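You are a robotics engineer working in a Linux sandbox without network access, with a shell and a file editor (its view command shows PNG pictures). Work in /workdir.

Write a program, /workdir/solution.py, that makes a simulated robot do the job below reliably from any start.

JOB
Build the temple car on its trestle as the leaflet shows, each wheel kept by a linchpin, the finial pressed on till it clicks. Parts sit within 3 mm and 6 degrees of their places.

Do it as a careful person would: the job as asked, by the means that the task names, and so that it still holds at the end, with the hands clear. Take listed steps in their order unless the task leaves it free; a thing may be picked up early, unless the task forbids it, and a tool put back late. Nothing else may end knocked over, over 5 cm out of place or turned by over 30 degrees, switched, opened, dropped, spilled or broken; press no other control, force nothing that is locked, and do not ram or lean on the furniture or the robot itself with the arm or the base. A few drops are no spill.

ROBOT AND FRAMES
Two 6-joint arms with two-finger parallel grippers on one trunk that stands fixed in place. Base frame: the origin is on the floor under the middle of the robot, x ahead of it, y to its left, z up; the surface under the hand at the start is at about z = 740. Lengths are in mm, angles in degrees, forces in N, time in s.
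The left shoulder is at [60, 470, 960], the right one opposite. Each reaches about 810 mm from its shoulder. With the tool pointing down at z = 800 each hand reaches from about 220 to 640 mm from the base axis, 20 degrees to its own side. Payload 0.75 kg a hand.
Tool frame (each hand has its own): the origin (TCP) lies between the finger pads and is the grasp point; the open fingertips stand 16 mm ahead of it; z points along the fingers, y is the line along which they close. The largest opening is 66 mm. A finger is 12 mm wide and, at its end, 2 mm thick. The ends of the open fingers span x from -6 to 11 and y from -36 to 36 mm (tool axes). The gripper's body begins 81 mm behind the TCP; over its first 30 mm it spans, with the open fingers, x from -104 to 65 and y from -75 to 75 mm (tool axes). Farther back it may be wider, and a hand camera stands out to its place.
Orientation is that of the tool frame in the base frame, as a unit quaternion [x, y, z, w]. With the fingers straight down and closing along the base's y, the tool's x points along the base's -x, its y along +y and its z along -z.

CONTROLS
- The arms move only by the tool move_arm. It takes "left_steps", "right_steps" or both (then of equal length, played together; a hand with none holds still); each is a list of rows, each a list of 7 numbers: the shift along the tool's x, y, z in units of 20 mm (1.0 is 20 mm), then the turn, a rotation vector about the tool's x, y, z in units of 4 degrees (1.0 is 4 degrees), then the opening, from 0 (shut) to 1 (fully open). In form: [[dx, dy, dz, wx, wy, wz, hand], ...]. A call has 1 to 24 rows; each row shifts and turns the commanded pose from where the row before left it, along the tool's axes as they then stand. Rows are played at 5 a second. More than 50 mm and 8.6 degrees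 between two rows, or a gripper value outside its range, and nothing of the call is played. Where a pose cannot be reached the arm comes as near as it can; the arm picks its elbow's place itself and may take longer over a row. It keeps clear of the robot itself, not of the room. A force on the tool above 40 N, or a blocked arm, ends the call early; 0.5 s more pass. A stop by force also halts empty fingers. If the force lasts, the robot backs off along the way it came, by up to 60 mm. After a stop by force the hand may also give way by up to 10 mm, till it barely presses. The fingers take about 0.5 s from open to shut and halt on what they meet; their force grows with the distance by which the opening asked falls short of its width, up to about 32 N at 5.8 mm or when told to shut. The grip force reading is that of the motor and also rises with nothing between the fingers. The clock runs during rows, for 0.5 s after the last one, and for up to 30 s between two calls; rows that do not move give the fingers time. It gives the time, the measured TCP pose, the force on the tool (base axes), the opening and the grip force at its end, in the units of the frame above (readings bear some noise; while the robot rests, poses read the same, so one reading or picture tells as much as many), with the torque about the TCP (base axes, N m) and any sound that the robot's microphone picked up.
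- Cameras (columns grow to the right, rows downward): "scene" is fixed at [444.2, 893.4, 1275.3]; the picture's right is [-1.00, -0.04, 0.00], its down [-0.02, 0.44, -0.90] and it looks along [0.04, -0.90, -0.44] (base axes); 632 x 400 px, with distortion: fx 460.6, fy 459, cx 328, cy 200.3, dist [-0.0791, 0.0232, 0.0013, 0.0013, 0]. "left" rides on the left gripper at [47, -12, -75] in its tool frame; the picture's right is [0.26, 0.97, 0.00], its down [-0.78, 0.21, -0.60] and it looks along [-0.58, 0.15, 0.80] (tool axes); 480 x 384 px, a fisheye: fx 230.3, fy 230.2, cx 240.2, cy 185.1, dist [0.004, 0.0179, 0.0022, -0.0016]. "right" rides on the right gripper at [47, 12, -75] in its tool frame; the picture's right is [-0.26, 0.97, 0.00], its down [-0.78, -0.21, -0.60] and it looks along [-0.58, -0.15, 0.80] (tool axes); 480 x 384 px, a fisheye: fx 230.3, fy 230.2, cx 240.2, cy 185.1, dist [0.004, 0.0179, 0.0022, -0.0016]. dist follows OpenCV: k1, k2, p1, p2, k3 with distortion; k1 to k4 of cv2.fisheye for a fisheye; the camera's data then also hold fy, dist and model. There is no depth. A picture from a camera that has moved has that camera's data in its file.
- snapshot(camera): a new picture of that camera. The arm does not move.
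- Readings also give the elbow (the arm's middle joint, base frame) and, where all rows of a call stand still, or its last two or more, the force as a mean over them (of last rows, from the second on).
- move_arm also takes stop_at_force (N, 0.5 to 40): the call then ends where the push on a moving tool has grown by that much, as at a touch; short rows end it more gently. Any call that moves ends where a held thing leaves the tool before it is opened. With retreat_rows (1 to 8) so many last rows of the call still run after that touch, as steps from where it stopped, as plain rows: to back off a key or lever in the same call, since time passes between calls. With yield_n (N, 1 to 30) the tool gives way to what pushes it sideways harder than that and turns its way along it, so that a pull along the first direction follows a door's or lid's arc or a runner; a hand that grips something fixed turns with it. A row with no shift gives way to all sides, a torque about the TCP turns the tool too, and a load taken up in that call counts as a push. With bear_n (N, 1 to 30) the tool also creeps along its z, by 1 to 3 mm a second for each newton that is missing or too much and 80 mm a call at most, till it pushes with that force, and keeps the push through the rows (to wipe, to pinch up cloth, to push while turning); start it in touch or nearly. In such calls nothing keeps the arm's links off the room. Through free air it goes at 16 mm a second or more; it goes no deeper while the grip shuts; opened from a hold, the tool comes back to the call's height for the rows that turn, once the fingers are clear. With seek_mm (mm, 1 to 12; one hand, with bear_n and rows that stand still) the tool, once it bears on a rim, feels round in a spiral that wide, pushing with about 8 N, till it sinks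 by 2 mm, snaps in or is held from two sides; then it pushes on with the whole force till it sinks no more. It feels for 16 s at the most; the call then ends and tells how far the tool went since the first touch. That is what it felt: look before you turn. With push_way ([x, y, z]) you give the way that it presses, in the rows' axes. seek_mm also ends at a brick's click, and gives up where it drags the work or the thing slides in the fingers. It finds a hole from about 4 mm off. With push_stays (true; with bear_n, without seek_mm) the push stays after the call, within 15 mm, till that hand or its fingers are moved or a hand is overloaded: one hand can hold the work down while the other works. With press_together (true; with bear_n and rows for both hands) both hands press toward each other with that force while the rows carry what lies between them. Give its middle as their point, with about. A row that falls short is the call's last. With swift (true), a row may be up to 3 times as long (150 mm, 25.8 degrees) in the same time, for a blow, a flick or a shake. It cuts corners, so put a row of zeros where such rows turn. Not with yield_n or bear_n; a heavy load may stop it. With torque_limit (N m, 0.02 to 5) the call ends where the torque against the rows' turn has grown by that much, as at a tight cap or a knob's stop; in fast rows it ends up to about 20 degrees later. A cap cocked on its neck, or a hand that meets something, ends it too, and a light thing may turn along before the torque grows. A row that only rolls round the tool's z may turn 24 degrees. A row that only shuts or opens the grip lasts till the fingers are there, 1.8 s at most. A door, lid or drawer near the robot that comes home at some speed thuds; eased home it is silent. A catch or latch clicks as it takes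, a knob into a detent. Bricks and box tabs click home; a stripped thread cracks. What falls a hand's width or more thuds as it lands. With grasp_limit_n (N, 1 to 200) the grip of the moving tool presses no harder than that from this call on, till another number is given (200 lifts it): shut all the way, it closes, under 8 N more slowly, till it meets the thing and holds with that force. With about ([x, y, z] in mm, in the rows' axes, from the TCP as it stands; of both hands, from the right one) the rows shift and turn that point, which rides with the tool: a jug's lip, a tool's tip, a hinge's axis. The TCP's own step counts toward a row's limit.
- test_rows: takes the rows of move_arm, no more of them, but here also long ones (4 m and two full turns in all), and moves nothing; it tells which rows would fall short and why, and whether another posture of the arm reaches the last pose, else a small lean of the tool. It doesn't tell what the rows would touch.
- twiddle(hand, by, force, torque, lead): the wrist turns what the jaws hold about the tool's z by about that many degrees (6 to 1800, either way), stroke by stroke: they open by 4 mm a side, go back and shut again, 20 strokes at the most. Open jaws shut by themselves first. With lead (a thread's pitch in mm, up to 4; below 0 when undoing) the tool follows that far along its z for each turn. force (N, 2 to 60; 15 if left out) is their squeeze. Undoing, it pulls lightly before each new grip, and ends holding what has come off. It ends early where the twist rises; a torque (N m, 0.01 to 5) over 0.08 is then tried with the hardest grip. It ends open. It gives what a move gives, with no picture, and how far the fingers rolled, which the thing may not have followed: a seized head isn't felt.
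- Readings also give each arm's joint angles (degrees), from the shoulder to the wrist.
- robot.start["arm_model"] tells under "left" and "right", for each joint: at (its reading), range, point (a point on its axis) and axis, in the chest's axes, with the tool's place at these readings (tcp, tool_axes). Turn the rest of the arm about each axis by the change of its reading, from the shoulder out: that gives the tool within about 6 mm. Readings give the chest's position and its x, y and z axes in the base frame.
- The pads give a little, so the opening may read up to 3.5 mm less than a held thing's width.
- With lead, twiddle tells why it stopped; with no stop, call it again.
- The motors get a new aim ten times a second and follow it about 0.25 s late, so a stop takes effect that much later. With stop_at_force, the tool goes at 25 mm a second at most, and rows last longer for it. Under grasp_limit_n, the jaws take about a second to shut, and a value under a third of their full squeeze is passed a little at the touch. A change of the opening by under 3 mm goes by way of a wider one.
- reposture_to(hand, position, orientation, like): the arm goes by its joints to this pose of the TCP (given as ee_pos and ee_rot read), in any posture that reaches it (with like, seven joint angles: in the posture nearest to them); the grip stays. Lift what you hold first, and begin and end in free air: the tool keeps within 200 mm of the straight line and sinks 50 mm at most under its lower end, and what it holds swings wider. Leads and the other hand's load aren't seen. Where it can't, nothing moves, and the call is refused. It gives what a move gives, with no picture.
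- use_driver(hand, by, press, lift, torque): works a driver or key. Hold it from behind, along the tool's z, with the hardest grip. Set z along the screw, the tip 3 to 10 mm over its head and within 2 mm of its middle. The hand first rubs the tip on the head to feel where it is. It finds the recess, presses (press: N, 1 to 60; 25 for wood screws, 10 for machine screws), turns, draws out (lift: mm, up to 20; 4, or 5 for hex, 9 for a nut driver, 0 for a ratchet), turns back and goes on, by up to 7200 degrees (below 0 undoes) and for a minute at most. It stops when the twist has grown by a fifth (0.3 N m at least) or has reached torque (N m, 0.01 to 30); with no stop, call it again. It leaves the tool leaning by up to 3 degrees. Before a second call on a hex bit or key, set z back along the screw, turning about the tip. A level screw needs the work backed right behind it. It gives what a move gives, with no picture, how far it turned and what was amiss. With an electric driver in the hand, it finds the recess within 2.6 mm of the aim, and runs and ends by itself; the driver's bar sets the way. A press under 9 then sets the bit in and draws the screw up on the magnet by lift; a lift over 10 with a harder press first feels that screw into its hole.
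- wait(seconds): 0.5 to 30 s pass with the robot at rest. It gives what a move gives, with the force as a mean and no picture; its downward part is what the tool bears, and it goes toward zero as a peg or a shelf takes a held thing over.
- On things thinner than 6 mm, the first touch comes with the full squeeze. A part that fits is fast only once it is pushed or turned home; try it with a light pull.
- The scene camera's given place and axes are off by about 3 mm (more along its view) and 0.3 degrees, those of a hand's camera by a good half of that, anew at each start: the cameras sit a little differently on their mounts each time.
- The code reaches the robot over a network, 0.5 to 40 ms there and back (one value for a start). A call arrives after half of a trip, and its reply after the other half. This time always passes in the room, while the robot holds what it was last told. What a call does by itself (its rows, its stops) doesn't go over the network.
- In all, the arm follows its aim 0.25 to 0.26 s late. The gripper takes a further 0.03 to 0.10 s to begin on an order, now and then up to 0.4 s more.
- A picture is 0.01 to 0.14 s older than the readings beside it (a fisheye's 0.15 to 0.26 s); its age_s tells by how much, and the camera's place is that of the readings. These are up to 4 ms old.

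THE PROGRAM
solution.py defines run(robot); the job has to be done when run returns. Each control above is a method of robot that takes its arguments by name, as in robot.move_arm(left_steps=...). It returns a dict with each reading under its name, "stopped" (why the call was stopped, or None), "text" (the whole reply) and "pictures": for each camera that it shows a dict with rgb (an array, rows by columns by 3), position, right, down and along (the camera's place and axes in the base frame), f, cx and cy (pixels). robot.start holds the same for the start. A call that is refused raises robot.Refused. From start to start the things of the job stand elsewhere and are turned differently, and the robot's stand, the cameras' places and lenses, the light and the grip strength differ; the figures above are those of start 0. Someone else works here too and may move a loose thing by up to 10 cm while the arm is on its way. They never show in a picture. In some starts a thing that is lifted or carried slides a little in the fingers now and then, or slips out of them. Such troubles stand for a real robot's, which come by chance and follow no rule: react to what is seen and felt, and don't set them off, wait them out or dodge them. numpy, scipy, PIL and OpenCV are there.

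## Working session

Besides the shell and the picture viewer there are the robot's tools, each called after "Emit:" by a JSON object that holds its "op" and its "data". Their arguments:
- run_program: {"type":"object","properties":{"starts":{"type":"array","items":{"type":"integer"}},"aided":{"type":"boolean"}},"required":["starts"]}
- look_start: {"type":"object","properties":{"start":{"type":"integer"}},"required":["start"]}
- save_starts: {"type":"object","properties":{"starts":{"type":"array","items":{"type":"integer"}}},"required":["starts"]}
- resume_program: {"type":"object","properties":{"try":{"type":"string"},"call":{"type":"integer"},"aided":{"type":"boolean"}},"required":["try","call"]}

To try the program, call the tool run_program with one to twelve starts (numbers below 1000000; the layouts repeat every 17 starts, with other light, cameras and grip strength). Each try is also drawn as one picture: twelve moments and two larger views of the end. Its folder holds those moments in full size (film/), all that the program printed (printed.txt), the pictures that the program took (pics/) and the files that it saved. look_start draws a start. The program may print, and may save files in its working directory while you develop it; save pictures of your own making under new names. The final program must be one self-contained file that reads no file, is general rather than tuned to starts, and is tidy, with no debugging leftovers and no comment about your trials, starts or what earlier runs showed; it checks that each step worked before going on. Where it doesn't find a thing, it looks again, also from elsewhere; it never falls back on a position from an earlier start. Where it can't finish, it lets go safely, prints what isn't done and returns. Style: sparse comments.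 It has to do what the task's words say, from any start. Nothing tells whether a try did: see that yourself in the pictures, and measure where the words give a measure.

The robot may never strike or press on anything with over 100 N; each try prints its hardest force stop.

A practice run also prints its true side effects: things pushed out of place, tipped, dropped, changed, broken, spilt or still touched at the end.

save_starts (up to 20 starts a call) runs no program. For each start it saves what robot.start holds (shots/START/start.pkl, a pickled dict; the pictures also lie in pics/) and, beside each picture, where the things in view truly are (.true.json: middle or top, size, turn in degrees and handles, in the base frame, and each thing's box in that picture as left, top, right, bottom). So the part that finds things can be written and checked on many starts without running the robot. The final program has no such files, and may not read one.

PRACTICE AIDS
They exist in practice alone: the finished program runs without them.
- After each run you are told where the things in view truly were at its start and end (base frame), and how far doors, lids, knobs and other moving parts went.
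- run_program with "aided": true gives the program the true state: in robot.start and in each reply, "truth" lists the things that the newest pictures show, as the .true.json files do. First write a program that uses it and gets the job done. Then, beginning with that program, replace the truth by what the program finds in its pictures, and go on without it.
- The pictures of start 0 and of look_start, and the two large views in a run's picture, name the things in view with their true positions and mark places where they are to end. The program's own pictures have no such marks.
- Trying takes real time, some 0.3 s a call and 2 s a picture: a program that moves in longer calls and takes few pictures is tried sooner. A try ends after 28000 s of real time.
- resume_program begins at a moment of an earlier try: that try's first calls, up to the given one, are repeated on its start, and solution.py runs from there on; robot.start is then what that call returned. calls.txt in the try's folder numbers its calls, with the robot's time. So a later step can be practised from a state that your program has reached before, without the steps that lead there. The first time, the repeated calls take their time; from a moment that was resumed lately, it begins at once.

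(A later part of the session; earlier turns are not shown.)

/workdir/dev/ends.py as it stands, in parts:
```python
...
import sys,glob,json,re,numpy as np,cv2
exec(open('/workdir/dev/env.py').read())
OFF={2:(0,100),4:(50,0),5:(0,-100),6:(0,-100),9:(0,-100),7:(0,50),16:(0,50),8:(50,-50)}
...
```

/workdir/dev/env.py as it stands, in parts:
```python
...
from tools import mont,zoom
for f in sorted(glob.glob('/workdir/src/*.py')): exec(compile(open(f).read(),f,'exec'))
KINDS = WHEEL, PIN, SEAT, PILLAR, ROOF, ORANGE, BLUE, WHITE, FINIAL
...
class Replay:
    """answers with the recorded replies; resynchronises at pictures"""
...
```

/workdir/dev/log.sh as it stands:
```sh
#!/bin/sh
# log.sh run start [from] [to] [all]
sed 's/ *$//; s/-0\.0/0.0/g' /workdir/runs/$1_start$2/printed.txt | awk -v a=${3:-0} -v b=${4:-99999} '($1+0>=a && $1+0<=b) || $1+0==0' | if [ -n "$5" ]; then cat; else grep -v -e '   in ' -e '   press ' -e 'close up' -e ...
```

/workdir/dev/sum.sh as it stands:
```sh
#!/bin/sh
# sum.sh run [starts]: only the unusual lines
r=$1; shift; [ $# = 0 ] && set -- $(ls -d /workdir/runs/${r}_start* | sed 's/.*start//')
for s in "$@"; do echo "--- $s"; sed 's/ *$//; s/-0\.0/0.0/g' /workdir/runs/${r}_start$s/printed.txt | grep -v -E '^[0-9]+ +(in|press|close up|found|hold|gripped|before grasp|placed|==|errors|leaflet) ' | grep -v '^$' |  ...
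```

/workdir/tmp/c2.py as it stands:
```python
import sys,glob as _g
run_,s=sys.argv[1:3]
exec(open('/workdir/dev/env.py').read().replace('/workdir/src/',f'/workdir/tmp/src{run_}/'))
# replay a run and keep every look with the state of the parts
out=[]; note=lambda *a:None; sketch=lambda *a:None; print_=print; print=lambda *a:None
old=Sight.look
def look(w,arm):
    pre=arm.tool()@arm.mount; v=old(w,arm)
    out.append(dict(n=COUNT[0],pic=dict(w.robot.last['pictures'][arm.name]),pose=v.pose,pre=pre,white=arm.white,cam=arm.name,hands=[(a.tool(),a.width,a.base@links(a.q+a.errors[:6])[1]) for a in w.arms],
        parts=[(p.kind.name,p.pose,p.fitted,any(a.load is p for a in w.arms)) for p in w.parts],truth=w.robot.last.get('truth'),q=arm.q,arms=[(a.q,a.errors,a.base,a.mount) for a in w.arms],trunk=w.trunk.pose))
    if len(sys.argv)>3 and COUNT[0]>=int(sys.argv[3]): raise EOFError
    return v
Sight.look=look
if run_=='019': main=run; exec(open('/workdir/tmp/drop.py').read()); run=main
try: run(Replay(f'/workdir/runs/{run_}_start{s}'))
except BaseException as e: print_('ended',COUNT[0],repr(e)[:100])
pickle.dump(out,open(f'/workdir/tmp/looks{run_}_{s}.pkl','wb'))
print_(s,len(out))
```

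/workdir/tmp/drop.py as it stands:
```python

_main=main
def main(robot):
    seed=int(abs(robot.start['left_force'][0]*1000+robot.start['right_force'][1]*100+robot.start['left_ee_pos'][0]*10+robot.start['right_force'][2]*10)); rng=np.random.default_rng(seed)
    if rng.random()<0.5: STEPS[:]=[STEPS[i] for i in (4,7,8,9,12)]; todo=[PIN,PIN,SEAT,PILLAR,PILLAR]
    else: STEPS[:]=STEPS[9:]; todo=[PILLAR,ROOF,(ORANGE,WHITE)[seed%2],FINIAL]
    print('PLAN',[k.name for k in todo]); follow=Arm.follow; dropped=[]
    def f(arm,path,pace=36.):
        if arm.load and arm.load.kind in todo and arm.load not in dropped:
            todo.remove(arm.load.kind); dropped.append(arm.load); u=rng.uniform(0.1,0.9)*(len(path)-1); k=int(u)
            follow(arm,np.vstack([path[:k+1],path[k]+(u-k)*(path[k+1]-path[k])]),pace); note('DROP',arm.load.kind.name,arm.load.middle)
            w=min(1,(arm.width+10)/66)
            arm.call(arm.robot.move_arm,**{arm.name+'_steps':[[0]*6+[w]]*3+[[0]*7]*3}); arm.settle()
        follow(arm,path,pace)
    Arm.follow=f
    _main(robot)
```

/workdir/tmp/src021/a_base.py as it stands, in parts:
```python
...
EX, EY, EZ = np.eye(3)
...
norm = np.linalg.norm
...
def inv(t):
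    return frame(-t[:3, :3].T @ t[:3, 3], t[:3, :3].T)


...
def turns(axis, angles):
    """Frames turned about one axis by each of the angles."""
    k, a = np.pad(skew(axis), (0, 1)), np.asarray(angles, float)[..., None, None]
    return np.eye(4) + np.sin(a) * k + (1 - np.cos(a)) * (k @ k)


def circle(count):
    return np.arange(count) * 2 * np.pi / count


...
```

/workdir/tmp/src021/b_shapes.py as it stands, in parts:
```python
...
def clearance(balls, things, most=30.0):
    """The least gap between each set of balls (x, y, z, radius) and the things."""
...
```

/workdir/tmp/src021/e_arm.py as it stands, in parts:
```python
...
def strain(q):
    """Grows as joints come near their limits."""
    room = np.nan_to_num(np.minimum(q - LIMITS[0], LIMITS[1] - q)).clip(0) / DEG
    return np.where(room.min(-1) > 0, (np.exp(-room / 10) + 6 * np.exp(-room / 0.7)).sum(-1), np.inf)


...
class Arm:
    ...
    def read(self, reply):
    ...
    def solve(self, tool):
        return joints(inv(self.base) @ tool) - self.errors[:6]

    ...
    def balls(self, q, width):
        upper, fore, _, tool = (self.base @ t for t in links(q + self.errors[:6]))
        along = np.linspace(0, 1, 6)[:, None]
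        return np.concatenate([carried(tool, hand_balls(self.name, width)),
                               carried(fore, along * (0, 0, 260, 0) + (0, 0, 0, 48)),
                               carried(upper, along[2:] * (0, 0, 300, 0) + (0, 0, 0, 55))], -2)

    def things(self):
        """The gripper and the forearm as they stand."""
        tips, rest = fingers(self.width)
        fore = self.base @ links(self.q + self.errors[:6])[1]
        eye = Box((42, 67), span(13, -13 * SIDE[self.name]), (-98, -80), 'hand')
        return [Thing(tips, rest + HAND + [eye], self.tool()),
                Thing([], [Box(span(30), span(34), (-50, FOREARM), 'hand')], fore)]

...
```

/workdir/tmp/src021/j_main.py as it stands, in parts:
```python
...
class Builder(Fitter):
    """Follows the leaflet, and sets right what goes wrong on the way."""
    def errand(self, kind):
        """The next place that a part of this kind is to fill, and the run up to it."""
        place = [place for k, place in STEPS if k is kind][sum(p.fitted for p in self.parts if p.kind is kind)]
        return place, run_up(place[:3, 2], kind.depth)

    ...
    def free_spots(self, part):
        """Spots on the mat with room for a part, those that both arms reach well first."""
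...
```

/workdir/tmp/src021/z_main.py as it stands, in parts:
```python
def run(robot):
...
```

Emit:
{"op": "run_program", "data": {"starts": [112,113,114,115,116,129,130,131,132,133,120,121]}}

```text
start 112: the program ran to its end; ended at 1142 s after 983 calls; force stops 0; side effects: none; picture: runs/021_start112/film.png
truly, at the start (base frame, mm): red wheel middle [331.0, 149.0, 786.0], turned -69.0 degrees; black linchpin middle [479.0, 208.0, 779.0], turned -90.0 degrees; red wheel middle [412.0, 301.0, 786.0], turned 100.0 degrees; black linchpin middle [479.0, 253.0, 779.0], turned -90.0 degrees; red wheel middle [371.0, -12.0, 786.0], turned -62.0 degrees; black linchpin middle [479.0, -112.0, 779.0], turned -90.0 degrees; red wheel middle [389.0, -135.0, 786.0], turned 121.0 degrees; black linchpin middle [479.0, -157.0, 779.0], turned -90.0 degrees; green pillar middle [569.0, 203.0, 806.0], turned -90.0 degrees; green pillar middle [569.0, 258.0, 806.0], turned -90.0 degrees; green pillar middle [569.0, -107.0, 806.0], turned -90.0 degrees; green pillar middle [569.0, -162.0, 806.0], turned -90.0 degrees; lotus seat middle [629.0, 245.0, 782.0], turned 136.0 degrees; car roof middle [544.0, 373.0, 812.0], turned -90.0 degrees; orange dome middle [643.0, -334.0, 763.0], turned -129.0 degrees; blue dome middle [643.0, -192.0, 761.0], turned 47.0 degrees
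truly, at the end (base frame, mm): red wheel middle [466.0, 110.0, 789.0], turned 90.0 degrees; red wheel middle [563.0, 110.0, 789.0], turned -90.0 degrees; red wheel middle [467.0, -13.0, 789.0], turned -90.0 degrees; black linchpin middle [467.0, -34.0, 795.0], turned 12.0 degrees; red wheel middle [563.0, -14.0, 789.0], turned 89.0 degrees; black linchpin middle [562.0, -33.0, 795.0], turned -97.0 degrees; green pillar middle [477.0, 86.0, 854.0], turned -108.0 degrees; green pillar middle [553.0, 86.0, 854.0], turned -83.0 degrees; green pillar middle [477.0, 10.0, 854.0], turned -80.0 degrees; green pillar middle [553.0, 10.0, 854.0], turned -106.0 degrees; lotus seat middle [515.0, 48.0, 844.0], turned 97.0 degrees; car roof middle [515.0, 49.0, 933.0], turned -90.0 degrees; orange dome middle [515.0, 49.0, 921.0], turned -94.0 degrees; blue dome middle [515.0, 49.0, 938.0], turned 91.0 degrees; white dome middle [515.0, 49.0, 958.0], turned 145.0 degrees; gold finial middle [515.0, 49.0, 987.0], turned -121.0 degrees

start 113: the program ran to its end; ended at 1201 s after 995 calls; force stops 0; side effects: none; picture: runs/021_start113/film.png
truly, at the start (base frame, mm): red wheel middle [368.0, 113.0, 786.0], turned -106.0 degrees; black linchpin middle [479.0, 208.0, 779.0], turned -90.0 degrees; red wheel middle [319.0, 228.0, 786.0], turned -160.0 degrees; black linchpin middle [479.0, 253.0, 779.0], turned -90.0 degrees; red wheel middle [389.0, -102.0, 786.0], turned -90.0 degrees; black linchpin middle [479.0, -112.0, 779.0], turned -90.0 degrees; red wheel middle [419.0, -135.0, 786.0], turned 92.0 degrees; black linchpin middle [479.0, -157.0, 779.0], turned -90.0 degrees; green pillar middle [569.0, 203.0, 806.0], turned -90.0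 degrees; green pillar middle [569.0, 258.0, 806.0], turned -90.0 degrees; green pillar middle [569.0, -107.0, 806.0], turned -90.0 degrees; green pillar middle [569.0, -162.0, 806.0], turned -90.0 degrees; lotus seat middle [658.0, 211.0, 757.0], turned -90.0 degrees; car roof middle [372.0, 396.0, 803.0], turned -118.0 degrees; orange dome middle [304.0, -181.0, 762.0], turned 121.0 degrees; blue dome middle [662.0, -286.0, 748.0], turned -137.0 degrees
truly, at the end (base frame, mm): red wheel middle [466.0, 110.0, 789.0], turned -90.0 degrees; red wheel middle [562.0, 109.0, 789.0], turned -90.0 degrees; black linchpin middle [563.0, 129.0, 795.0], turned -69.0 degrees; red wheel middle [466.0, -13.0, 789.0], turned -90.0 degrees; black linchpin middle [467.0, -34.0, 795.0], turned 12.0 degrees; red wheel middle [562.0, -13.0, 789.0], turned 90.0 degrees; black linchpin middle [562.0, -34.0, 795.0], turned -110.0 degrees; green pillar middle [476.0, 86.0, 854.0], turned -106.0 degrees; green pillar middle [553.0, 86.0, 854.0], turned -92.0 degrees; green pillar middle [477.0, 10.0, 854.0], turned -80.0 degrees; green pillar middle [553.0, 10.0, 854.0], turned -109.0 degrees; lotus seat middle [515.0, 48.0, 844.0], turned -159.0 degrees; car roof middle [515.0, 48.0, 933.0], turned 90.0 degrees; orange dome middle [515.0, 48.0, 921.0], turned 21.0 degrees; blue dome middle [515.0, 48.0, 938.0], turned -87.0 degrees; white dome middle [515.0, 48.0, 958.0], turned 0.0 degrees

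start 114: the program ran to its end; ended at 1189 s after 1001 calls; force stops 0; side effects: none; picture: runs/021_start114/film.png
truly, at the start (base frame, mm): red wheel middle [400.0, 79.0, 786.0], turned -3.0 degrees; black linchpin middle [479.0, 208.0, 779.0], turned -90.0 degrees; red wheel middle [324.0, 237.0, 786.0], turned 2.0 degrees; black linchpin middle [479.0, 253.0, 779.0], turned -90.0 degrees; red wheel middle [356.0, -36.0, 786.0], turned 166.0 degrees; black linchpin middle [479.0, -112.0, 779.0], turned -90.0 degrees; red wheel middle [356.0, -157.0, 786.0], turned 1.0 degrees; black linchpin middle [479.0, -157.0, 779.0], turned -90.0 degrees; green pillar middle [569.0, 203.0, 806.0], turned -90.0 degrees; green pillar middle [569.0, 258.0, 806.0], turned -90.0 degrees; green pillar middle [569.0, -107.0, 806.0], turned -90.0 degrees; green pillar middle [569.0, -162.0, 806.0], turned -90.0 degrees; lotus seat middle [459.0, 428.0, 782.0], turned -97.0 degrees; car roof middle [356.0, 359.0, 803.0], turned -93.0 degrees; orange dome middle [505.0, -230.0, 767.0], turned 89.0 degrees; blue dome middle [452.0, -391.0, 760.0], turned -64.0 degrees
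truly, at the end (base frame, mm): red wheel middle [466.0, 110.0, 789.0], turned -90.0 degrees; black linchpin middle [467.0, 130.0, 795.0], turned 138.0 degrees; red wheel middle [563.0, 110.0, 789.0], turned -90.0 degrees; black linchpin middle [563.0, 130.0, 795.0], turned -78.0 degrees; red wheel middle [466.0, -14.0, 789.0], turned 90.0 degrees; black linchpin middle [467.0, -34.0, 795.0], turned -90.0 degrees; red wheel middle [562.0, -13.0, 789.0], turned 90.0 degrees; black linchpin middle [563.0, -33.0, 795.0], turned -109.0 degrees; green pillar middle [477.0, 86.0, 854.0], turned -107.0 degrees; green pillar middle [553.0, 87.0, 854.0], turned -79.0 degrees; green pillar middle [477.0, 10.0, 854.0], turned -74.0 degrees; green pillar middle [553.0, 10.0, 854.0], turned -90.0 degrees; lotus seat middle [514.0, 48.0, 844.0], turned -64.0 degrees; car roof middle [515.0, 49.0, 933.0], turned -1.0 degrees; orange dome middle [515.0, 49.0, 921.0], turned 159.0 degrees; blue dome middle [515.0, 49.0, 938.0], turned 30.0 degrees

start 115: the program ran to its end; ended at 1224 s after 1037 calls; force stops 0; side effects: none; picture: runs/021_start115/film.png
truly, at the start (base frame, mm): red wheel middle [356.0, 141.0, 786.0], turned 167.0 degrees; black linchpin middle [479.0, 208.0, 779.0], turned -90.0 degrees; red wheel middle [332.0, 274.0, 786.0], turned 180.0 degrees; black linchpin middle [479.0, 253.0, 779.0], turned -90.0 degrees; red wheel middle [343.0, 9.0, 786.0], turned -109.0 degrees; black linchpin middle [479.0, -112.0, 779.0], turned -90.0 degrees; red wheel middle [389.0, -167.0, 786.0], turned -90.0 degrees; black linchpin middle [479.0, -157.0, 779.0], turned -90.0 degrees; green pillar middle [569.0, 203.0, 806.0], turned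 -90.0 degrees; green pillar middle [569.0, 258.0, 806.0], turned -90.0 degrees; green pillar middle [569.0, -107.0, 806.0], turned -90.0 degrees; green pillar middle [569.0, -162.0, 806.0], turned -90.0 degrees; lotus seat middle [391.0, 418.0, 782.0], turned -166.0 degrees; car roof middle [544.0, 373.0, 812.0], turned -90.0 degrees; orange dome middle [563.0, -48.0, 767.0], turned -94.0 degrees; blue dome middle [545.0, -354.0, 766.0], turned 174.0 degrees
truly, at the end (base frame, mm): red wheel middle [466.0, 109.0, 789.0], turned -90.0 degrees; black linchpin middle [467.0, 129.0, 795.0], turned 140.0 degrees; red wheel middle [562.0, 110.0, 789.0], turned -90.0 degrees; black linchpin middle [563.0, 130.0, 795.0], turned -73.0 degrees; red wheel middle [466.0, -14.0, 789.0], turned -90.0 degrees; black linchpin middle [466.0, -34.0, 795.0], turned 13.0 degrees; red wheel middle [563.0, -15.0, 789.0], turned 90.0 degrees; black linchpin middle [563.0, -34.0, 795.0], turned -106.0 degrees; green pillar middle [476.0, 86.0, 854.0], turned -107.0 degrees; green pillar middle [553.0, 85.0, 854.0], turned -78.0 degrees; green pillar middle [476.0, 10.0, 854.0], turned -77.0 degrees; green pillar middle [553.0, 10.0, 854.0], turned -107.0 degrees; lotus seat middle [515.0, 47.0, 844.0], turned 89.0 degrees; car roof middle [515.0, 48.0, 933.0], turned -90.0 degrees; orange dome middle [515.0, 48.0, 921.0], turned 67.0 degrees; blue dome middle [515.0, 48.0, 938.0], turned -170.0 degrees

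start 116: the program ran to its end; ended at 1171 s after 985 calls; force stops 0; side effects: none; picture: runs/021_start116/film.png
truly, at the start (base frame, mm): red wheel middle [322.0, 120.0, 786.0], turned -175.0 degrees; black linchpin middle [479.0, 208.0, 779.0], turned -90.0 degrees; red wheel middle [316.0, 236.0, 786.0], turned -52.0 degrees; black linchpin middle [479.0, 253.0, 779.0], turned -90.0 degrees; red wheel middle [415.0, -87.0, 786.0], turned -155.0 degrees; black linchpin middle [479.0, -112.0, 779.0], turned -90.0 degrees; red wheel middle [433.0, -176.0, 786.0], turned 136.0 degrees; black linchpin middle [479.0, -157.0, 779.0], turned -90.0 degrees; green pillar middle [569.0, 203.0, 806.0], turned -90.0 degrees; green pillar middle [569.0, 258.0, 806.0], turned -90.0 degrees; green pillar middle [569.0, -107.0, 806.0], turned -90.0 degrees; green pillar middle [569.0, -162.0, 806.0], turned -90.0 degrees; lotus seat middle [395.0, 113.0, 782.0], turned 151.0 degrees; car roof middle [544.0, 373.0, 812.0], turned -90.0 degrees; orange dome middle [327.0, -67.0, 767.0], turned 173.0 degrees; blue dome middle [375.0, -317.0, 766.0], turned 162.0 degrees
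truly, at the end (base frame, mm): red wheel middle [466.0, 110.0, 789.0], turned -90.0 degrees; black linchpin middle [467.0, 130.0, 795.0], turned 141.0 degrees; red wheel middle [562.0, 110.0, 789.0], turned 90.0 degrees; black linchpin middle [562.0, 130.0, 795.0], turned -76.0 degrees; red wheel middle [466.0, -13.0, 789.0], turned -90.0 degrees; black linchpin middle [467.0, -34.0, 795.0], turned 13.0 degrees; red wheel middle [563.0, -14.0, 789.0], turned -90.0 degrees; black linchpin middle [563.0, -34.0, 795.0], turned -106.0 degrees; green pillar middle [476.0, 87.0, 854.0], turned -105.0 degrees; green pillar middle [553.0, 86.0, 854.0], turned -75.0 degrees; green pillar middle [476.0, 10.0, 854.0], turned -79.0 degrees; green pillar middle [553.0, 10.0, 854.0], turned -110.0 degrees; lotus seat middle [514.0, 48.0, 844.0], turned 100.0 degrees; car roof middle [514.0, 49.0, 933.0], turned -90.0 degrees; orange dome middle [515.0, 49.0, 921.0], turned 170.0 degrees; blue dome middle [515.0, 49.0, 938.0], turned 123.0 degrees

start 129: the program ran to its end; ended at 1074 s after 936 calls; force stops 0; side effects: none; picture: runs/021_start129/film.png
truly, at the start (base frame, mm): red wheel middle [331.0, 149.0, 786.0], turned -69.0 degrees; black linchpin middle [479.0, 208.0, 779.0], turned -90.0 degrees; red wheel middle [412.0, 301.0, 786.0], turned 100.0 degrees; black linchpin middle [479.0, 253.0, 779.0], turned -90.0 degrees; red wheel middle [371.0, -12.0, 786.0], turned -62.0 degrees; black linchpin middle [479.0, -112.0, 779.0], turned -90.0 degrees; red wheel middle [389.0, -135.0, 786.0], turned 121.0 degrees; black linchpin middle [479.0, -157.0, 779.0], turned -90.0 degrees; green pillar middle [569.0, 203.0, 806.0], turned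 -90.0 degrees; green pillar middle [569.0, 258.0, 806.0], turned -90.0 degrees; green pillar middle [569.0, -107.0, 806.0], turned -90.0 degrees; green pillar middle [569.0, -162.0, 806.0], turned -90.0 degrees; lotus seat middle [629.0, 245.0, 782.0], turned 137.0 degrees; car roof middle [544.0, 373.0, 812.0], turned -90.0 degrees; orange dome middle [643.0, -334.0, 763.0], turned -129.0 degrees; blue dome middle [643.0, -192.0, 761.0], turned 47.0 degrees
truly, at the end (base frame, mm): red wheel middle [466.0, 110.0, 789.0], turned 90.0 degrees; black linchpin middle [467.0, 129.0, 795.0], turned -56.0 degrees; red wheel middle [563.0, 109.0, 789.0], turned -90.0 degrees; black linchpin middle [563.0, 130.0, 795.0], turned 109.0 degrees; red wheel middle [467.0, -14.0, 789.0], turned -90.0 degrees; black linchpin middle [467.0, -34.0, 795.0], turned 13.0 degrees; red wheel middle [562.0, -14.0, 789.0], turned 90.0 degrees; black linchpin middle [563.0, -34.0, 795.0], turned -105.0 degrees; green pillar middle [476.0, 86.0, 854.0], turned -107.0 degrees; green pillar middle [553.0, 86.0, 854.0], turned -80.0 degrees; green pillar middle [476.0, 10.0, 854.0], turned -78.0 degrees; green pillar middle [553.0, 10.0, 854.0], turned -107.0 degrees; lotus seat middle [514.0, 48.0, 844.0], turned 118.0 degrees; car roof middle [514.0, 48.0, 933.0], turned -90.0 degrees; orange dome middle [515.0, 48.0, 921.0], turned -93.0 degrees; blue dome middle [515.0, 48.0, 938.0], turned 47.0 degrees

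start 130: the program ran to its end; ended at 1201 s after 984 calls; force stops 0; side effects: none; picture: runs/021_start130/film.png
truly, at the start (base frame, mm): red wheel middle [368.0, 113.0, 786.0], turned -106.0 degrees; black linchpin middle [479.0, 208.0, 779.0], turned -90.0 degrees; red wheel middle [319.0, 228.0, 786.0], turned -160.0 degrees; black linchpin middle [479.0, 253.0, 779.0], turned -90.0 degrees; red wheel middle [389.0, -102.0, 786.0], turned -90.0 degrees; black linchpin middle [479.0, -112.0, 779.0], turned -90.0 degrees; red wheel middle [419.0, -135.0, 786.0], turned 92.0 degrees; black linchpin middle [479.0, -157.0, 779.0], turned -90.0 degrees; green pillar middle [569.0, 203.0, 806.0], turned -90.0 degrees; green pillar middle [569.0, 258.0, 806.0], turned -90.0 degrees; green pillar middle [569.0, -107.0, 806.0], turned -90.0 degrees; green pillar middle [569.0, -162.0, 806.0], turned -90.0 degrees; lotus seat middle [658.0, 211.0, 757.0], turned -90.0 degrees; car roof middle [372.0, 396.0, 803.0], turned -118.0 degrees; orange dome middle [304.0, -180.0, 762.0], turned 121.0 degrees; blue dome middle [663.0, -285.0, 748.0], turned -137.0 degrees
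truly, at the end (base frame, mm): red wheel middle [466.0, 110.0, 789.0], turned -90.0 degrees; black linchpin middle [466.0, 130.0, 795.0], turned 132.0 degrees; red wheel middle [563.0, 111.0, 789.0], turned -89.0 degrees; black linchpin middle [563.0, 130.0, 795.0], turned 118.0 degrees; red wheel middle [563.0, -14.0, 789.0], turned 90.0 degrees; black linchpin middle [466.0, -34.0, 795.0], turned 8.0 degrees; red wheel middle [466.0, -14.0, 789.0], turned -90.0 degrees; black linchpin middle [563.0, -34.0, 795.0], turned -105.0 degrees; green pillar middle [476.0, 86.0, 854.0], turned -106.0 degrees; green pillar middle [553.0, 86.0, 854.0], turned -93.0 degrees; green pillar middle [477.0, 10.0, 854.0], turned -81.0 degrees; green pillar middle [553.0, 10.0, 854.0], turned -101.0 degrees; lotus seat middle [515.0, 48.0, 844.0], turned -159.0 degrees; car roof middle [515.0, 48.0, 933.0], turned 90.0 degrees; orange dome middle [515.0, 49.0, 921.0], turned 31.0 degrees; blue dome middle [515.0, 48.0, 938.0], turned -90.0 degrees

start 131: the program ran to its end; ended at 1158 s after 967 calls; force stops 0; side effects: none; picture: runs/021_start131/film.png
truly, at the start (base frame, mm): red wheel middle [400.0, 79.0, 786.0], turned -3.0 degrees; black linchpin middle [479.0, 208.0, 779.0], turned -90.0 degrees; red wheel middle [324.0, 237.0, 786.0], turned 2.0 degrees; black linchpin middle [479.0, 253.0, 779.0], turned -90.0 degrees; red wheel middle [356.0, -36.0, 786.0], turned 166.0 degrees; black linchpin middle [479.0, -112.0, 779.0], turned -90.0 degrees; red wheel middle [356.0, -157.0, 786.0], turned 1.0 degrees; black linchpin middle [479.0, -157.0, 779.0], turned -90.0 degrees; green pillar middle [569.0, 203.0, 806.0], turned -90.0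 degrees; green pillar middle [569.0, 258.0, 806.0], turned -90.0 degrees; green pillar middle [569.0, -107.0, 806.0], turned -90.0 degrees; green pillar middle [569.0, -162.0, 806.0], turned -90.0 degrees; lotus seat middle [459.0, 428.0, 782.0], turned -97.0 degrees; car roof middle [356.0, 359.0, 803.0], turned -93.0 degrees; orange dome middle [505.0, -230.0, 767.0], turned 89.0 degrees; blue dome middle [452.0, -391.0, 760.0], turned -64.0 degrees
truly, at the end (base frame, mm): red wheel middle [466.0, 111.0, 789.0], turned -90.0 degrees; black linchpin middle [467.0, 129.0, 795.0], turned 139.0 degrees; red wheel middle [562.0, 110.0, 789.0], turned 90.0 degrees; black linchpin middle [562.0, 130.0, 795.0], turned -69.0 degrees; red wheel middle [466.0, -14.0, 789.0], turned 90.0 degrees; black linchpin middle [467.0, -34.0, 795.0], turned -90.0 degrees; red wheel middle [563.0, -14.0, 789.0], turned 90.0 degrees; black linchpin middle [563.0, -34.0, 795.0], turned -112.0 degrees; green pillar middle [477.0, 86.0, 854.0], turned -108.0 degrees; green pillar middle [553.0, 86.0, 854.0], turned -78.0 degrees; green pillar middle [477.0, 10.0, 854.0], turned -74.0 degrees; green pillar middle [553.0, 10.0, 854.0], turned -91.0 degrees; lotus seat middle [514.0, 48.0, 844.0], turned -66.0 degrees; car roof middle [515.0, 48.0, 933.0], turned 0.0 degrees; orange dome middle [516.0, 48.0, 921.0], turned 79.0 degrees; blue dome middle [516.0, 48.0, 938.0], turned 49.0 degrees

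start 132: the program ran to its end; ended at 170 s after 82 calls; force stops 0; side effects: car wheel1 is still touched; picture: runs/021_start132/film.png
truly, at the start (base frame, mm): red wheel middle [356.0, 141.0, 786.0], turned 167.0 degrees; black linchpin middle [479.0, 208.0, 779.0], turned -90.0 degrees; red wheel middle [332.0, 274.0, 786.0], turned 180.0 degrees; black linchpin middle [479.0, 253.0, 779.0], turned -90.0 degrees; red wheel middle [343.0, 9.0, 786.0], turned -109.0 degrees; black linchpin middle [479.0, -112.0, 779.0], turned -90.0 degrees; red wheel middle [389.0, -167.0, 786.0], turned -90.0 degrees; black linchpin middle [479.0, -157.0, 779.0], turned -90.0 degrees; green pillar middle [569.0, 203.0, 806.0], turned -90.0 degrees; green pillar middle [569.0, 258.0, 806.0], turned -90.0 degrees; green pillar middle [569.0, -107.0, 806.0], turned -90.0 degrees; green pillar middle [569.0, -162.0, 806.0], turned -90.0 degrees; lotus seat middle [391.0, 418.0, 782.0], turned -165.0 degrees; car roof middle [544.0, 373.0, 812.0], turned -90.0 degrees; orange dome middle [563.0, -48.0, 767.0], turned -93.0 degrees; blue dome middle [545.0, -354.0, 766.0], turned 174.0 degrees
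truly, at the end (base frame, mm): red wheel middle [356.0, 141.0, 786.0], turned 167.0 degrees; black linchpin middle [479.0, 208.0, 779.0], turned -90.0 degrees; red wheel middle [564.0, 158.0, 802.0], turned -90.0 degrees; black linchpin middle [479.0, 253.0, 779.0], turned -90.0 degrees; red wheel middle [343.0, 9.0, 786.0], turned -109.0 degrees; black linchpin middle [479.0, -112.0, 779.0], turned -90.0 degrees; red wheel middle [389.0, -167.0, 786.0], turned -90.0 degrees; black linchpin middle [479.0, -157.0, 779.0], turned -90.0 degrees; green pillar middle [569.0, 203.0, 806.0], turned -90.0 degrees; green pillar middle [569.0, 258.0, 806.0], turned -90.0 degrees; green pillar middle [569.0, -107.0, 806.0], turned -90.0 degrees; green pillar middle [569.0, -162.0, 806.0], turned -90.0 degrees; lotus seat middle [391.0, 418.0, 782.0], turned -165.0 degrees; car roof middle [544.0, 373.0, 812.0], turned -90.0 degrees; orange dome middle [563.0, -48.0, 767.0], turned -93.0 degrees; blue dome middle [545.0, -354.0, 766.0], turned 174.0 degrees

start 133: the program ran to its end; ended at 1207 s after 989 calls; force stops 0; side effects: none; picture: runs/021_start133/film.png
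truly, at the start (base frame, mm): red wheel middle [322.0, 120.0, 786.0], turned -175.0 degrees; black linchpin middle [479.0, 208.0, 779.0], turned -90.0 degrees; red wheel middle [316.0, 236.0, 786.0], turned -52.0 degrees; black linchpin middle [479.0, 253.0, 779.0], turned -90.0 degrees; red wheel middle [415.0, -87.0, 786.0], turned -155.0 degrees; black linchpin middle [479.0, -112.0, 779.0], turned -90.0 degrees; red wheel middle [433.0, -176.0, 786.0], turned 136.0 degrees; black linchpin middle [479.0, -157.0, 779.0], turned -90.0 degrees; green pillar middle [569.0, 203.0, 806.0], turned -90.0 degrees; green pillar middle [569.0, 258.0, 806.0], turned -90.0 degrees; green pillar middle [569.0, -107.0, 806.0], turned -90.0 degrees; green pillar middle [569.0, -162.0, 806.0], turned -90.0 degrees; lotus seat middle [395.0, 113.0, 782.0], turned 151.0 degrees; car roof middle [544.0, 373.0, 812.0], turned -90.0 degrees; orange dome middle [327.0, -67.0, 767.0], turned 173.0 degrees; blue dome middle [375.0, -317.0, 766.0], turned 162.0 degrees
truly, at the end (base frame, mm): red wheel middle [466.0, 110.0, 789.0], turned 90.0 degrees; black linchpin middle [467.0, 130.0, 795.0], turned 133.0 degrees; red wheel middle [563.0, 110.0, 789.0], turned 90.0 degrees; black linchpin middle [563.0, 130.0, 795.0], turned -75.0 degrees; red wheel middle [466.0, -13.0, 789.0], turned -90.0 degrees; black linchpin middle [467.0, -34.0, 795.0], turned 13.0 degrees; red wheel middle [563.0, -13.0, 789.0], turned -90.0 degrees; black linchpin middle [562.0, -34.0, 795.0], turned -109.0 degrees; green pillar middle [477.0, 86.0, 854.0], turned -106.0 degrees; green pillar middle [553.0, 86.0, 854.0], turned -74.0 degrees; green pillar middle [476.0, 10.0, 854.0], turned -78.0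 degrees; green pillar middle [553.0, 10.0, 854.0], turned -105.0 degrees; lotus seat middle [515.0, 48.0, 844.0], turned 129.0 degrees; car roof middle [514.0, 49.0, 933.0], turned -90.0 degrees; orange dome middle [515.0, 49.0, 921.0], turned -173.0 degrees; blue dome middle [515.0, 49.0, 938.0], turned 116.0 degrees

start 120: the program ran to its end; ended at 1189 s after 981 calls; force stops 0; side effects: none; picture: runs/021_start120/film.png
truly, at the start (base frame, mm): red wheel middle [392.0, 126.0, 786.0], turned -83.0 degrees; black linchpin middle [479.0, 208.0, 779.0], turned -90.0 degrees; red wheel middle [404.0, 294.0, 786.0], turned -104.0 degrees; black linchpin middle [479.0, 253.0, 779.0], turned -90.0 degrees; red wheel middle [436.0, -108.0, 786.0], turned 171.0 degrees; black linchpin middle [479.0, -112.0, 779.0], turned -90.0 degrees; red wheel middle [331.0, -131.0, 786.0], turned -157.0 degrees; black linchpin middle [479.0, -157.0, 779.0], turned -90.0 degrees; green pillar middle [569.0, 203.0, 806.0], turned -90.0 degrees; green pillar middle [569.0, 258.0, 806.0], turned -90.0 degrees; green pillar middle [569.0, -107.0, 806.0], turned -90.0 degrees; green pillar middle [569.0, -162.0, 806.0], turned -90.0 degrees; lotus seat middle [659.0, 252.0, 757.0], turned -88.0 degrees; car roof middle [442.0, 402.0, 803.0], turned 104.0 degrees; orange dome middle [664.0, -241.0, 749.0], turned 97.0 degrees; blue dome middle [566.0, -326.0, 766.0], turned 146.0 degrees
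truly, at the end (base frame, mm): red wheel middle [466.0, 109.0, 789.0], turned -90.0 degrees; black linchpin middle [466.0, 130.0, 795.0], turned 137.0 degrees; red wheel middle [562.0, 111.0, 789.0], turned 90.0 degrees; black linchpin middle [562.0, 130.0, 795.0], turned -74.0 degrees; red wheel middle [563.0, -13.0, 789.0], turned -90.0 degrees; black linchpin middle [467.0, -34.0, 795.0], turned 15.0 degrees; red wheel middle [467.0, -14.0, 789.0], turned 90.0 degrees; black linchpin middle [562.0, -33.0, 795.0], turned -108.0 degrees; green pillar middle [476.0, 86.0, 854.0], turned -110.0 degrees; green pillar middle [552.0, 87.0, 854.0], turned -94.0 degrees; green pillar middle [477.0, 10.0, 854.0], turned -78.0 degrees; green pillar middle [553.0, 11.0, 854.0], turned -110.0 degrees; lotus seat middle [514.0, 49.0, 844.0], turned -120.0 degrees; car roof middle [515.0, 49.0, 933.0], turned -179.0 degrees; orange dome middle [515.0, 49.0, 921.0], turned 144.0 degrees; blue dome middle [515.0, 49.0, 938.0], turned 155.0 degrees

start 121: the program ran to its end; ended at 1208 s after 992 calls; force stops 0; side effects: none; picture: runs/021_start121/film.png
truly, at the start (base frame, mm): red wheel middle [321.0, 248.0, 786.0], turned -173.0 degrees; black linchpin middle [479.0, 308.0, 779.0], turned -90.0 degrees; red wheel middle [361.0, 407.0, 786.0], turned 7.0 degrees; black linchpin middle [479.0, 353.0, 779.0], turned -90.0 degrees; red wheel middle [349.0, 42.0, 786.0], turned -18.0 degrees; black linchpin middle [479.0, -12.0, 779.0], turned -90.0 degrees; red wheel middle [357.0, -59.0, 787.0], turned 154.0 degrees; black linchpin middle [479.0, -57.0, 779.0], turned -90.0 degrees; green pillar middle [569.0, 303.0, 806.0], turned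 -90.0 degrees; green pillar middle [569.0, 358.0, 806.0], turned -90.0 degrees; green pillar middle [569.0, -7.0, 806.0], turned -90.0 degrees; green pillar middle [569.0, -62.0, 806.0], turned -90.0 degrees; lotus seat middle [356.0, 320.0, 782.0], turned 75.0 degrees; car roof middle [544.0, 473.0, 812.0], turned -90.0 degrees; orange dome middle [596.0, -246.0, 767.0], turned 144.0 degrees; blue dome middle [417.0, 31.0, 766.0], turned 60.0 degrees
truly, at the end (base frame, mm): red wheel middle [466.0, 211.0, 789.0], turned -90.0 degrees; black linchpin middle [467.0, 230.0, 795.0], turned 106.0 degrees; red wheel middle [562.0, 210.0, 789.0], turned 90.0 degrees; black linchpin middle [563.0, 230.0, 795.0], turned 105.0 degrees; red wheel middle [467.0, 85.0, 789.0], turned -90.0 degrees; black linchpin middle [467.0, 65.0, 795.0], turned -91.0 degrees; red wheel middle [563.0, 87.0, 789.0], turned -90.0 degrees; black linchpin middle [563.0, 66.0, 795.0], turned -141.0 degrees; green pillar middle [476.0, 186.0, 854.0], turned -110.0 degrees; green pillar middle [553.0, 186.0, 854.0], turned -98.0 degrees; green pillar middle [553.0, 110.0, 854.0], turned -22.0 degrees; green pillar middle [477.0, 110.0, 854.0], turned -58.0 degrees; lotus seat middle [514.0, 148.0, 844.0], turned 14.0 degrees; car roof middle [515.0, 147.0, 933.0], turned -90.0 degrees; orange dome middle [515.0, 148.0, 921.0], turned 133.0 degrees; blue dome middle [515.0, 147.0, 938.0], turned 70.0 degrees
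```

```bash
cd /workdir; dev/log.sh 021 132 0 999 all | grep -v found | tail -50 | cut -c1-150
```

```text
there is no room to lay the wheel down
80 handover 26.68 [-41.0 39.3 67.1 -48.6 69.8 -40.3]
80 set down inf [-160.0 -300.0 9.0] [0.0 0.0 1.0]
80 TROUBLE
there is no room to lay the wheel down
80 handover 26.68 [-41.0 39.3 67.1 -48.6 69.8 -40.3]
80 set down inf [-160.0 -300.0 9.0] [0.0 0.0 1.0]
80 TROUBLE
there is no room to lay the wheel down
80 handover 26.68 [-41.0 39.3 67.1 -48.6 69.8 -40.3]
80 set down inf [-160.0 -300.0 9.0] [0.0 0.0 1.0]
80 TROUBLE
there is no room to lay the wheel down
80 handover 26.68 [-41.0 39.3 67.1 -48.6 69.8 -40.3]
80 set down inf [-160.0 -300.0 9.0] [0.0 0.0 1.0]
80 TROUBLE
there is no room to lay the wheel down
80 handover 26.68 [-41.0 39.3 67.1 -48.6 69.8 -40.3]
80 set down inf [-160.0 -300.0 9.0] [0.0 0.0 1.0]
80 TROUBLE
there is no room to lay the wheel down
80 handover 26.68 [-41.0 39.3 67.1 -48.6 69.8 -40.3]
80 set down inf [-160.0 -300.0 9.0] [0.0 0.0 1.0]
80 TROUBLE
there is no room to lay the wheel down
80 handover 26.68 [-41.0 39.3 67.1 -48.6 69.8 -40.3]
80 set down inf [-160.0 -300.0 9.0] [0.0 0.0 1.0]
80 TROUBLE
there is no room to lay the wheel down
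80 handover 26.68 [-41.0 39.3 67.1 -48.6 69.8 -40.3]
80 set down inf [-160.0 -300.0 9.0] [0.0 0.0 1.0]
80 TROUBLE
there is no room to lay the wheel down
80 handover 26.68 [-41.0 39.3 67.1 -48.6 69.8 -40.3]
80 set down inf [-160.0 -300.0 9.0] [0.0 0.0 1.0]
80 TROUBLE
there is no room to lay the wheel down
80 handover 26.68 [-41.0 39.3 67.1 -48.6 69.8 -40.3]
80 set down inf [-160.0 -300.0 9.0] [0.0 0.0 1.0]
80 TROUBLE
there is no room to lay the wheel down
80 handover 26.68 [-41.0 39.3 67.1 -48.6 69.8 -40.3]
80 set down inf [-160.0 -300.0 9.0] [0.0 0.0 1.0]
80 TROUBLE
there is no room to lay the wheel down
there is no room to lay the wheel down
there is no room to lay the wheel down
Not done: wheel, wheel, wheel, wheel, linchpin, linchpin, linchpin, linchpin, lotus seat, pillar, pillar, pillar, pillar, roof, orange dome, blue dome
calls 82 min 8 cpu 129 MB 349
```

```bash
cd /workdir && dev/sum.sh 021 112 113 114 115 116 120 121 129 130 131 133 | grep -v '^ *calls'
```

```text
--- 112
50 the wheel has slid in the fingers
176 the wheel has slid in the fingers
 845 JAM blue dome [0.4 0.6 48.8]
 The temple car is built.
--- 113
 457 set down 3.27 [-136.1 0.0 15.8] [-1.0 0.0 0.1]
 The temple car is built.
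--- 114
28 the roof is not where it was seen
 682 JAM pillar [1.5 1.0 8.8]
 779 STOP clock: 919.8 left_ee_pos: [494.5, 393.5, 1054.1] left_ee_rot: [0.088, 0.972, 0.019, 0.216] left_force: [0.9, -0.7, 1.6] left_momen
780 the right arm stopped: stopped in row 10 (right hand): the held thing left the tool; the commanded pose is now the measured one
 the orange dome has left the fingers
787 the finial is not where it was seen
 The temple car is built.
--- 115
83 the orange dome is out of reach
 111 handover inf [68.4 34.8 75.1 -47.3 60.5 -1.2]
 111 set down inf [5.0 -285.0 0.0] [0.0 0.0 1.0]
216 the wheel has slid in the fingers
 801 STOP clock: 928.3 left_ee_pos: [495.9, 393.0, 1055.2] left_ee_rot: [0.087, 0.972, 0.02, 0.218] left_force: [1.8, 0.1, 2.3] left_moment:
802 the right arm stopped: stopped in row 9 (right hand): the held thing left the tool; the commanded pose is now the measured one
 the orange dome has left the fingers
 931 handover 2.79 [39.5 35.2 103.4 120.4 60.1 -100.6]
 The temple car is built.
--- 116
 529 JAM pillar [0.8 -0.7 8.5]
 769 STOP clock: 911.2 left_ee_pos: [327.7, -60.8, 923.1] left_ee_rot: [0.68, 0.518, -0.38, 0.352] left_force: [-2.7, 3.0, 1.5] left_moment:
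770 the left arm stopped: stopped in row 8 (left hand): the held thing left the tool; the commanded pose is now the measured one
 the orange dome has left the fingers
 The temple car is built.
--- 120
 459 set down 3.34 [-136.1 30.0 15.8] [-1.0 0.0 0.1]
 The temple car is built.
--- 121
 208 set down 4.75 [-160.0 -15.0 0.0] [0.0 0.0 1.0]
 The temple car is built.
--- 129
49 the wheel has slid in the fingers
 The temple car is built.
--- 130
 459 set down 3.26 [-136.1 0.0 15.8] [-1.0 0.0 0.1]
 The temple car is built.
--- 131
49 the wheel has slid in the fingers
772 the orange dome has slid in the fingers
 The temple car is built.
--- 133
49 the wheel has slid in the fingers
143 the lotus seat is not where it was seen
 848 JAM blue dome [-0.3 -0.3 49.0]
 The temple car is built.
```

```bash
cd /workdir && dev/log.sh 021 132 0 999 all | grep -v found | head -28 | cut -c1-150; dev/log.sh 021 115 26 135 all | grep -v -e '  in ' -e 'close up' | head -40 | cut -c1-150
```

```text
26 leaflet 23.30 [176.0 236.0 -18.0]
26 errors ([-0.2 0.2 -0.5 1.3 0.9 -0.7 2.9 -9.3 1.6 0.0 0.0 -0.1] [0.3 0.3 -0.2 -1.5 0.7 1.4 -3.9 8.1 3.0 -0.1 -0.2 0.2]) ([-453.1 420.7 201.6] [-451.
26 == wheel [48.0 63.2 31.8] left 1.54 0.97 tilt 72.00 [-182.0 226.0 28.2] 42.40
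28 before grasp wheel [0.0 0.4 0.4 0.0 -0.5 0.2] 0.88 150.70
36 gripped 56.80 56.40 [0.1 0.5 -0.4]
48   close up left [0.1 -0.2 -0.2] 0.50 60.45 [-2.5 2.7 94.4]
49   close up right [0.0 0.0 -0.1] 0.68 14.75 [-240.9 -59.3 75.0]
49   hold (0.23 0.19 0.17 0.27 0.02 0.01 0.01 0.02) [-1.9 6.7 -2.7 10.6 -1.0 -0.5]
49 TROUBLE
the wheel has slid in the fingers
56   close up left [0.1 -0.1 0.0] 0.69 90.76 [-26.0 14.6 95.8]
57   close up right [0.0 0.0 0.0] 0.48 10.60 [-240.8 -59.1 75.5]
57   hold (0.34 0.31 0.20 0.07 0.01 0.07 0.01 0.01) [-0.2 -0.2 -0.1 -0.1 0.0 1.1]
62    in 44.70 [0.0 46.7 -0.7] [-0.1 -0.2 -0.1] [0.1 -0.9 1.2] (-6.90 5.00 2.80)
63    in 43.20 [1.6 46.0 -1.0] [-0.1 -0.1 -0.3] [-0.6 -2.2 1.7] (-8.50 5.40 2.50)
64    in 42.50 [1.9 45.9 -0.8] [-0.3 -0.1 -0.3] [-1.5 -3.7 2.0] (-6.40 5.60 -0.60)
65    in 42.40 [2.0 45.1 0.0] [-0.2 0.1 -0.1] [-2.4 -5.0 2.0] (1.40 4.40 -4.80)
66    in 41.60 [3.5 44.6 1.1] [0.0 0.5 -0.1] [-4.0 -6.3 1.5] (1.00 5.60 -2.30)
67    in 41.10 [3.0 44.7 0.8] [0.0 0.3 -0.5] [-5.3 -8.0 1.1] (9.90 1.40 -5.20)
68    in 41.20 [2.9 44.5 0.4] [0.0 0.3 -0.8] [-6.6 -9.4 0.9] (9.80 3.20 -5.10)
69    in 41.00 [2.6 44.4 0.4] [-0.1 0.4 -0.8] [-7.8 -11.0 0.7] (12.10 2.80 -6.00)
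69 JAM wheel [2.6 44.4 0.4]
79   close up left [0.1 -0.5 0.0] 0.70 91.50 [-25.5 15.9 95.7]
80   close up right [0.0 -0.1 0.0] 0.55 11.84 [-240.9 -58.4 77.1]
80   hold (0.02 0.41) [0.3 -4.5 6.0 -1.7 0.0 0.5]
80 TROUBLE
the wheel has slid in the fingers
80 handover 26.68 [-41.0 39.3 67.1 -48.6 69.8 -40.3]
26 leaflet 23.75 [176.0 236.0 -18.0]
26 errors ([-0.2 0.3 -0.7 1.1 0.9 -0.5 2.1 -4.0 1.2 0.0 0.1 -0.1] [0.3 0.5 -0.4 -1.4 0.9 1.3 0.2 7.8 2.7 0.0 -0.2 0.2]) ([-453.9 422.0 201.2] [-451.8 
26 found roof 0.95 ([30.6 325.1 54.5] [0.0 0.0 1.0])
26 found orange dome 1.06 ([48.5 -96.3 9.1] [0.0 0.0 1.0])
26 found blue dome 1.18 ([30.9 -402.5 8.6] [0.0 0.0 1.0])
26 found lotus seat 1.03 ([-122.7 369.9 24.1] [0.0 0.0 1.0])
26 found wheel 0.69 ([-125.0 -215.2 28.2] [0.0 -1.0 0.0])
26 found wheel 0.76 ([-170.9 -39.0 28.1] [0.3 0.9 0.0])
26 found wheel 0.83 ([-158.0 93.0 28.2] [1.0 -0.2 0.0])
26 found wheel 0.88 ([-181.9 226.1 28.2] [1.0 0.0 0.0])
26 found finial 1.31 ([-60.8 -248.3 17.3] [0.0 0.0 1.0])
26 found white dome 0.98 ([165.4 -160.8 -7.0] [0.0 0.0 -1.0])
26 == wheel [48.0 63.2 31.8] left 1.54 0.97 tilt 72.00 [-181.9 226.1 28.2] 41.70
28 before grasp wheel [-0.1 0.1 0.3 0.0 -0.2 0.0] 0.88 153.67
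36 gripped 56.80 56.30 [-0.6 -0.3 -0.3]
49   hold (0.25 0.20 0.18 0.20 0.02 0.08 0.01 0.02) [-0.1 0.2 0.0 0.5 0.0 -0.3]
54   hold (0.30 0.24 0.23 0.23 0.01 0.04 0.01 0.02) [0.3 0.5 -0.7 0.1 0.1 -0.2]
83 placed wheel [0.1 0.4 -0.3 0.2 -0.1 1.6] 0.72
83 TROUBLE
the orange dome is out of reach
88 found orange dome 1.10 ([48.8 -96.2 9.5] [0.0 0.0 1.0])
88 == orange dome [0.0 0.0 154.3] right 21.44 36.44 tilt 32.00 [48.8 -96.2 9.5] 144.90
90 before grasp orange dome [0.8 -0.1 0.3 -0.1 -0.4 0.0] 0.71 134.18
101 gripped 52.36 50.50 [-0.7 -0.4 -0.9]
111 handover inf [68.4 34.8 75.1 -47.3 60.5 -1.2]
111 set down inf [5.0 -285.0 0.0] [0.0 0.0 1.0]
the wheel has slid in the fingers
the right arm stopped: stopped in row 9 (right hand): the held thing left the tool; the commanded pose is now the measured one
the orange dome has left the fingers
The temple car is built.
calls 1037 min 34 cpu 117 MB 351
```

View /workdir/runs/021_start132/sketch0.png

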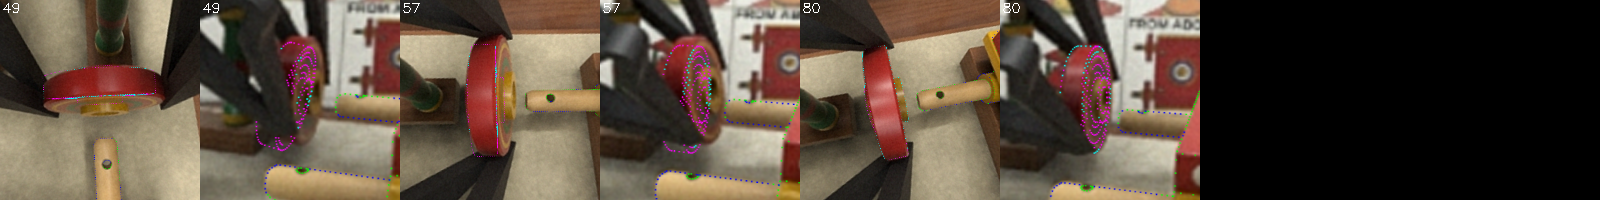

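```bash
cd /workdir && export OMP_NUM_THREADS=1 OPENBLAS_NUM_THREADS=1; grep -n "class Replay" -A14 dev/env.py | cut -c1-200; cat > tmp/e2.py <<'E'
exec(open('/workdir/dev/env.py').read().replace('/workdir/src/','/workdir/tmp/src021/'))
note=lambda *a:None; sketch=lambda *a:None
def ld(w,arm):
    part=arm.load; print('hold',arm.hold,arm.width,np.linalg.det(arm.hold))
    place,lift=w.errand(part.kind)
    goals = place @ turns(EZ, circle(180)); tools = goals @ inv(arm.hold)
    q=arm.solve(tools); print('strain',np.sort(strain(q))[:5])
    for t in w.things(part)+w.fences: 
        k=np.isfinite(strain(q)); print(getattr(getattr(t,'kind',0),'name',''),clearance(arm.balls(q[k],63),[t]).max().round(1),end='; ')
    print(w.free_spots(part))
    raise EOFError
Builder.lay_down=ld
try: run(Replay('/workdir/runs/021_start132'))
except EOFError: pass
E
python tmp/e2.py
```

```text
28:class Replay:
29-    """answers with the recorded replies; resynchronises at pictures"""
30-    class Refused(Exception): pass
31-    def __init__(s,folder): s.L=calls(folder); s.start=s.L[0][2]; s.n=0
32-    def __getattr__(s,name):
33-        def call(**k):
34-            s.n+=1; COUNT[0]=s.n
35-            if s.n>=len(s.L): raise EOFError
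36-            assert s.L[s.n][0]==name,(s.n,name,s.L[s.n][0])
37-            s.last=s.L[s.n][2]; return s.last
38-        return call
39-exec(open('/workdir/dev/note.py').read()); SKPATH='/workdir/tmp/'
the wheel has slid in the fingers
the wheel has slid in the fingers
hold [[-0.44 -0.13 -0.89  3.22]
 [-0.28  0.96 -0.   -0.2 ]
 [ 0.85  0.25 -0.46  4.05]
 [ 0.    0.    0.    1.  ]] 56.4 1.0000000000000007
strain [0.21 0.21 0.22 0.22 0.23]
 7.3;  8.0;  30.0; linchpin 30.0; linchpin 30.0; linchpin 30.0; linchpin 30.0; pillar 30.0; pillar 30.0; pillar 30.0; pillar 30.0; roof 30.0; orange dome 30.0; blue dome 30.0; lotus seat 30.0; wheel 30.0; wheel 30.0; wheel 30.0; finial 30.0; white dome 30.0;  30.0; [array([-160, -300,    0]), array([ -85, -330,    0]), array([   5, -285,    0]), array([  80, -300,    0])]
```

```bash
cd /workdir && cat > dev/shares.py <<'E'
import sys,glob,re,collections,numpy as np
D=collections.defaultdict(list)
for f in sorted(glob.glob(f'/workdir/runs/{sys.argv[1]}_start*/printed.txt')):
    s=f.split('start')[1].split('/')[0]; k=None
    for l in open(f):
        if m:=re.match(r'\d+ == ([a-z ]+) \[(.*?)\]',l): k=m[1]+(' '+str([round(float(x)) for x in m[2].split()[:2]]) if m[1] in('wheel','linchpin') else '')
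        if m:=re.match(r'(\d+) +hold \((.*?)\) \[(.*)\]',l): D[k].append((s,m[1],[float(x) for x in m[2].split()],np.array(m[3].split(),float)))
for k,v in D.items(): print(k,len(v),'first share',np.percentile([x[2][0] for x in v],[0,10,50,90]).round(2),'big',[(x[0],x[1]) for x in v if np.linalg.norm(x[3]*[1,1,1,.7,.7,.7])>3.5])
E
python dev/shares.py 021 | tr -d "'"; export OMP_NUM_THREADS=1 OPENBLAS_NUM_THREADS=1; (for s in 132 112 129 131 133 115; do python tmp/c2.py 021 $s 300; done > tmp/o1.txt 2>&1 & for s in 113 114 116 120 121 130; do python tmp/c2.py 021 $s 300; done > tmp/o2.txt 2>&1; wait); cat tmp/o1.txt tmp/o2.txt | tr '\n' ' '
```

```text
wheel [48, 63] 25 first share [0.02 0.19 0.25 0.46] big [(112, 50), (129, 49), (131, 49), (132, 49), (132, 80), (133, 49)]
wheel [48, -63] 11 first share [0.31 0.32 0.52 0.58] big []
wheel [-48, 63] 15 first share [0.26 0.27 0.49 0.58] big [(112, 176), (115, 216)]
wheel [-48, -63] 11 first share [0.54 0.58 0.64 0.72] big []
linchpin [48, 82] 12 first share [0.25 0.31 0.39 0.45] big []
linchpin [48, -82] 11 first share [0.37 0.39 0.48 0.5 ] big []
linchpin [-48, 82] 11 first share [0.37 0.38 0.44 0.47] big []
linchpin [-48, -82] 11 first share [0.31 0.37 0.43 0.46] big []
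lotus seat 17 first share [0.22 0.25 0.4  0.51] big [(113, 465), (129, 473)]
pillar 46 first share [0.39 0.49 0.55 0.65] big []
roof 11 first share [0.51 0.52 0.58 0.61] big [(114, 740), (131, 726)]
orange dome 12 first share [0.22 0.5  0.68 0.78] big [(112, 777), (131, 772)]
blue dome 14 first share [0.54 0.62 0.76 0.84] big []
white dome 12 first share [0.71 0.72 0.79 0.88] big []
finial 11 first share [0.51 0.52 0.65 0.7 ] big []
132 19 ended 302 EOFError() 112 40 ended 301 EOFError() 129 42 ended 317 EOFError() 131 44 ended 317 EOFError() 133 45 ended 310 EOFError() 115 40 ended 311 EOFError() 113 43 ended 306 EOFError() 114 43 ended 300 EOFError() 116 42 ended 301 EOFError() 120 42 ended 310 EOFError() 121 41 ended 302 EOFError() 130 42 
```

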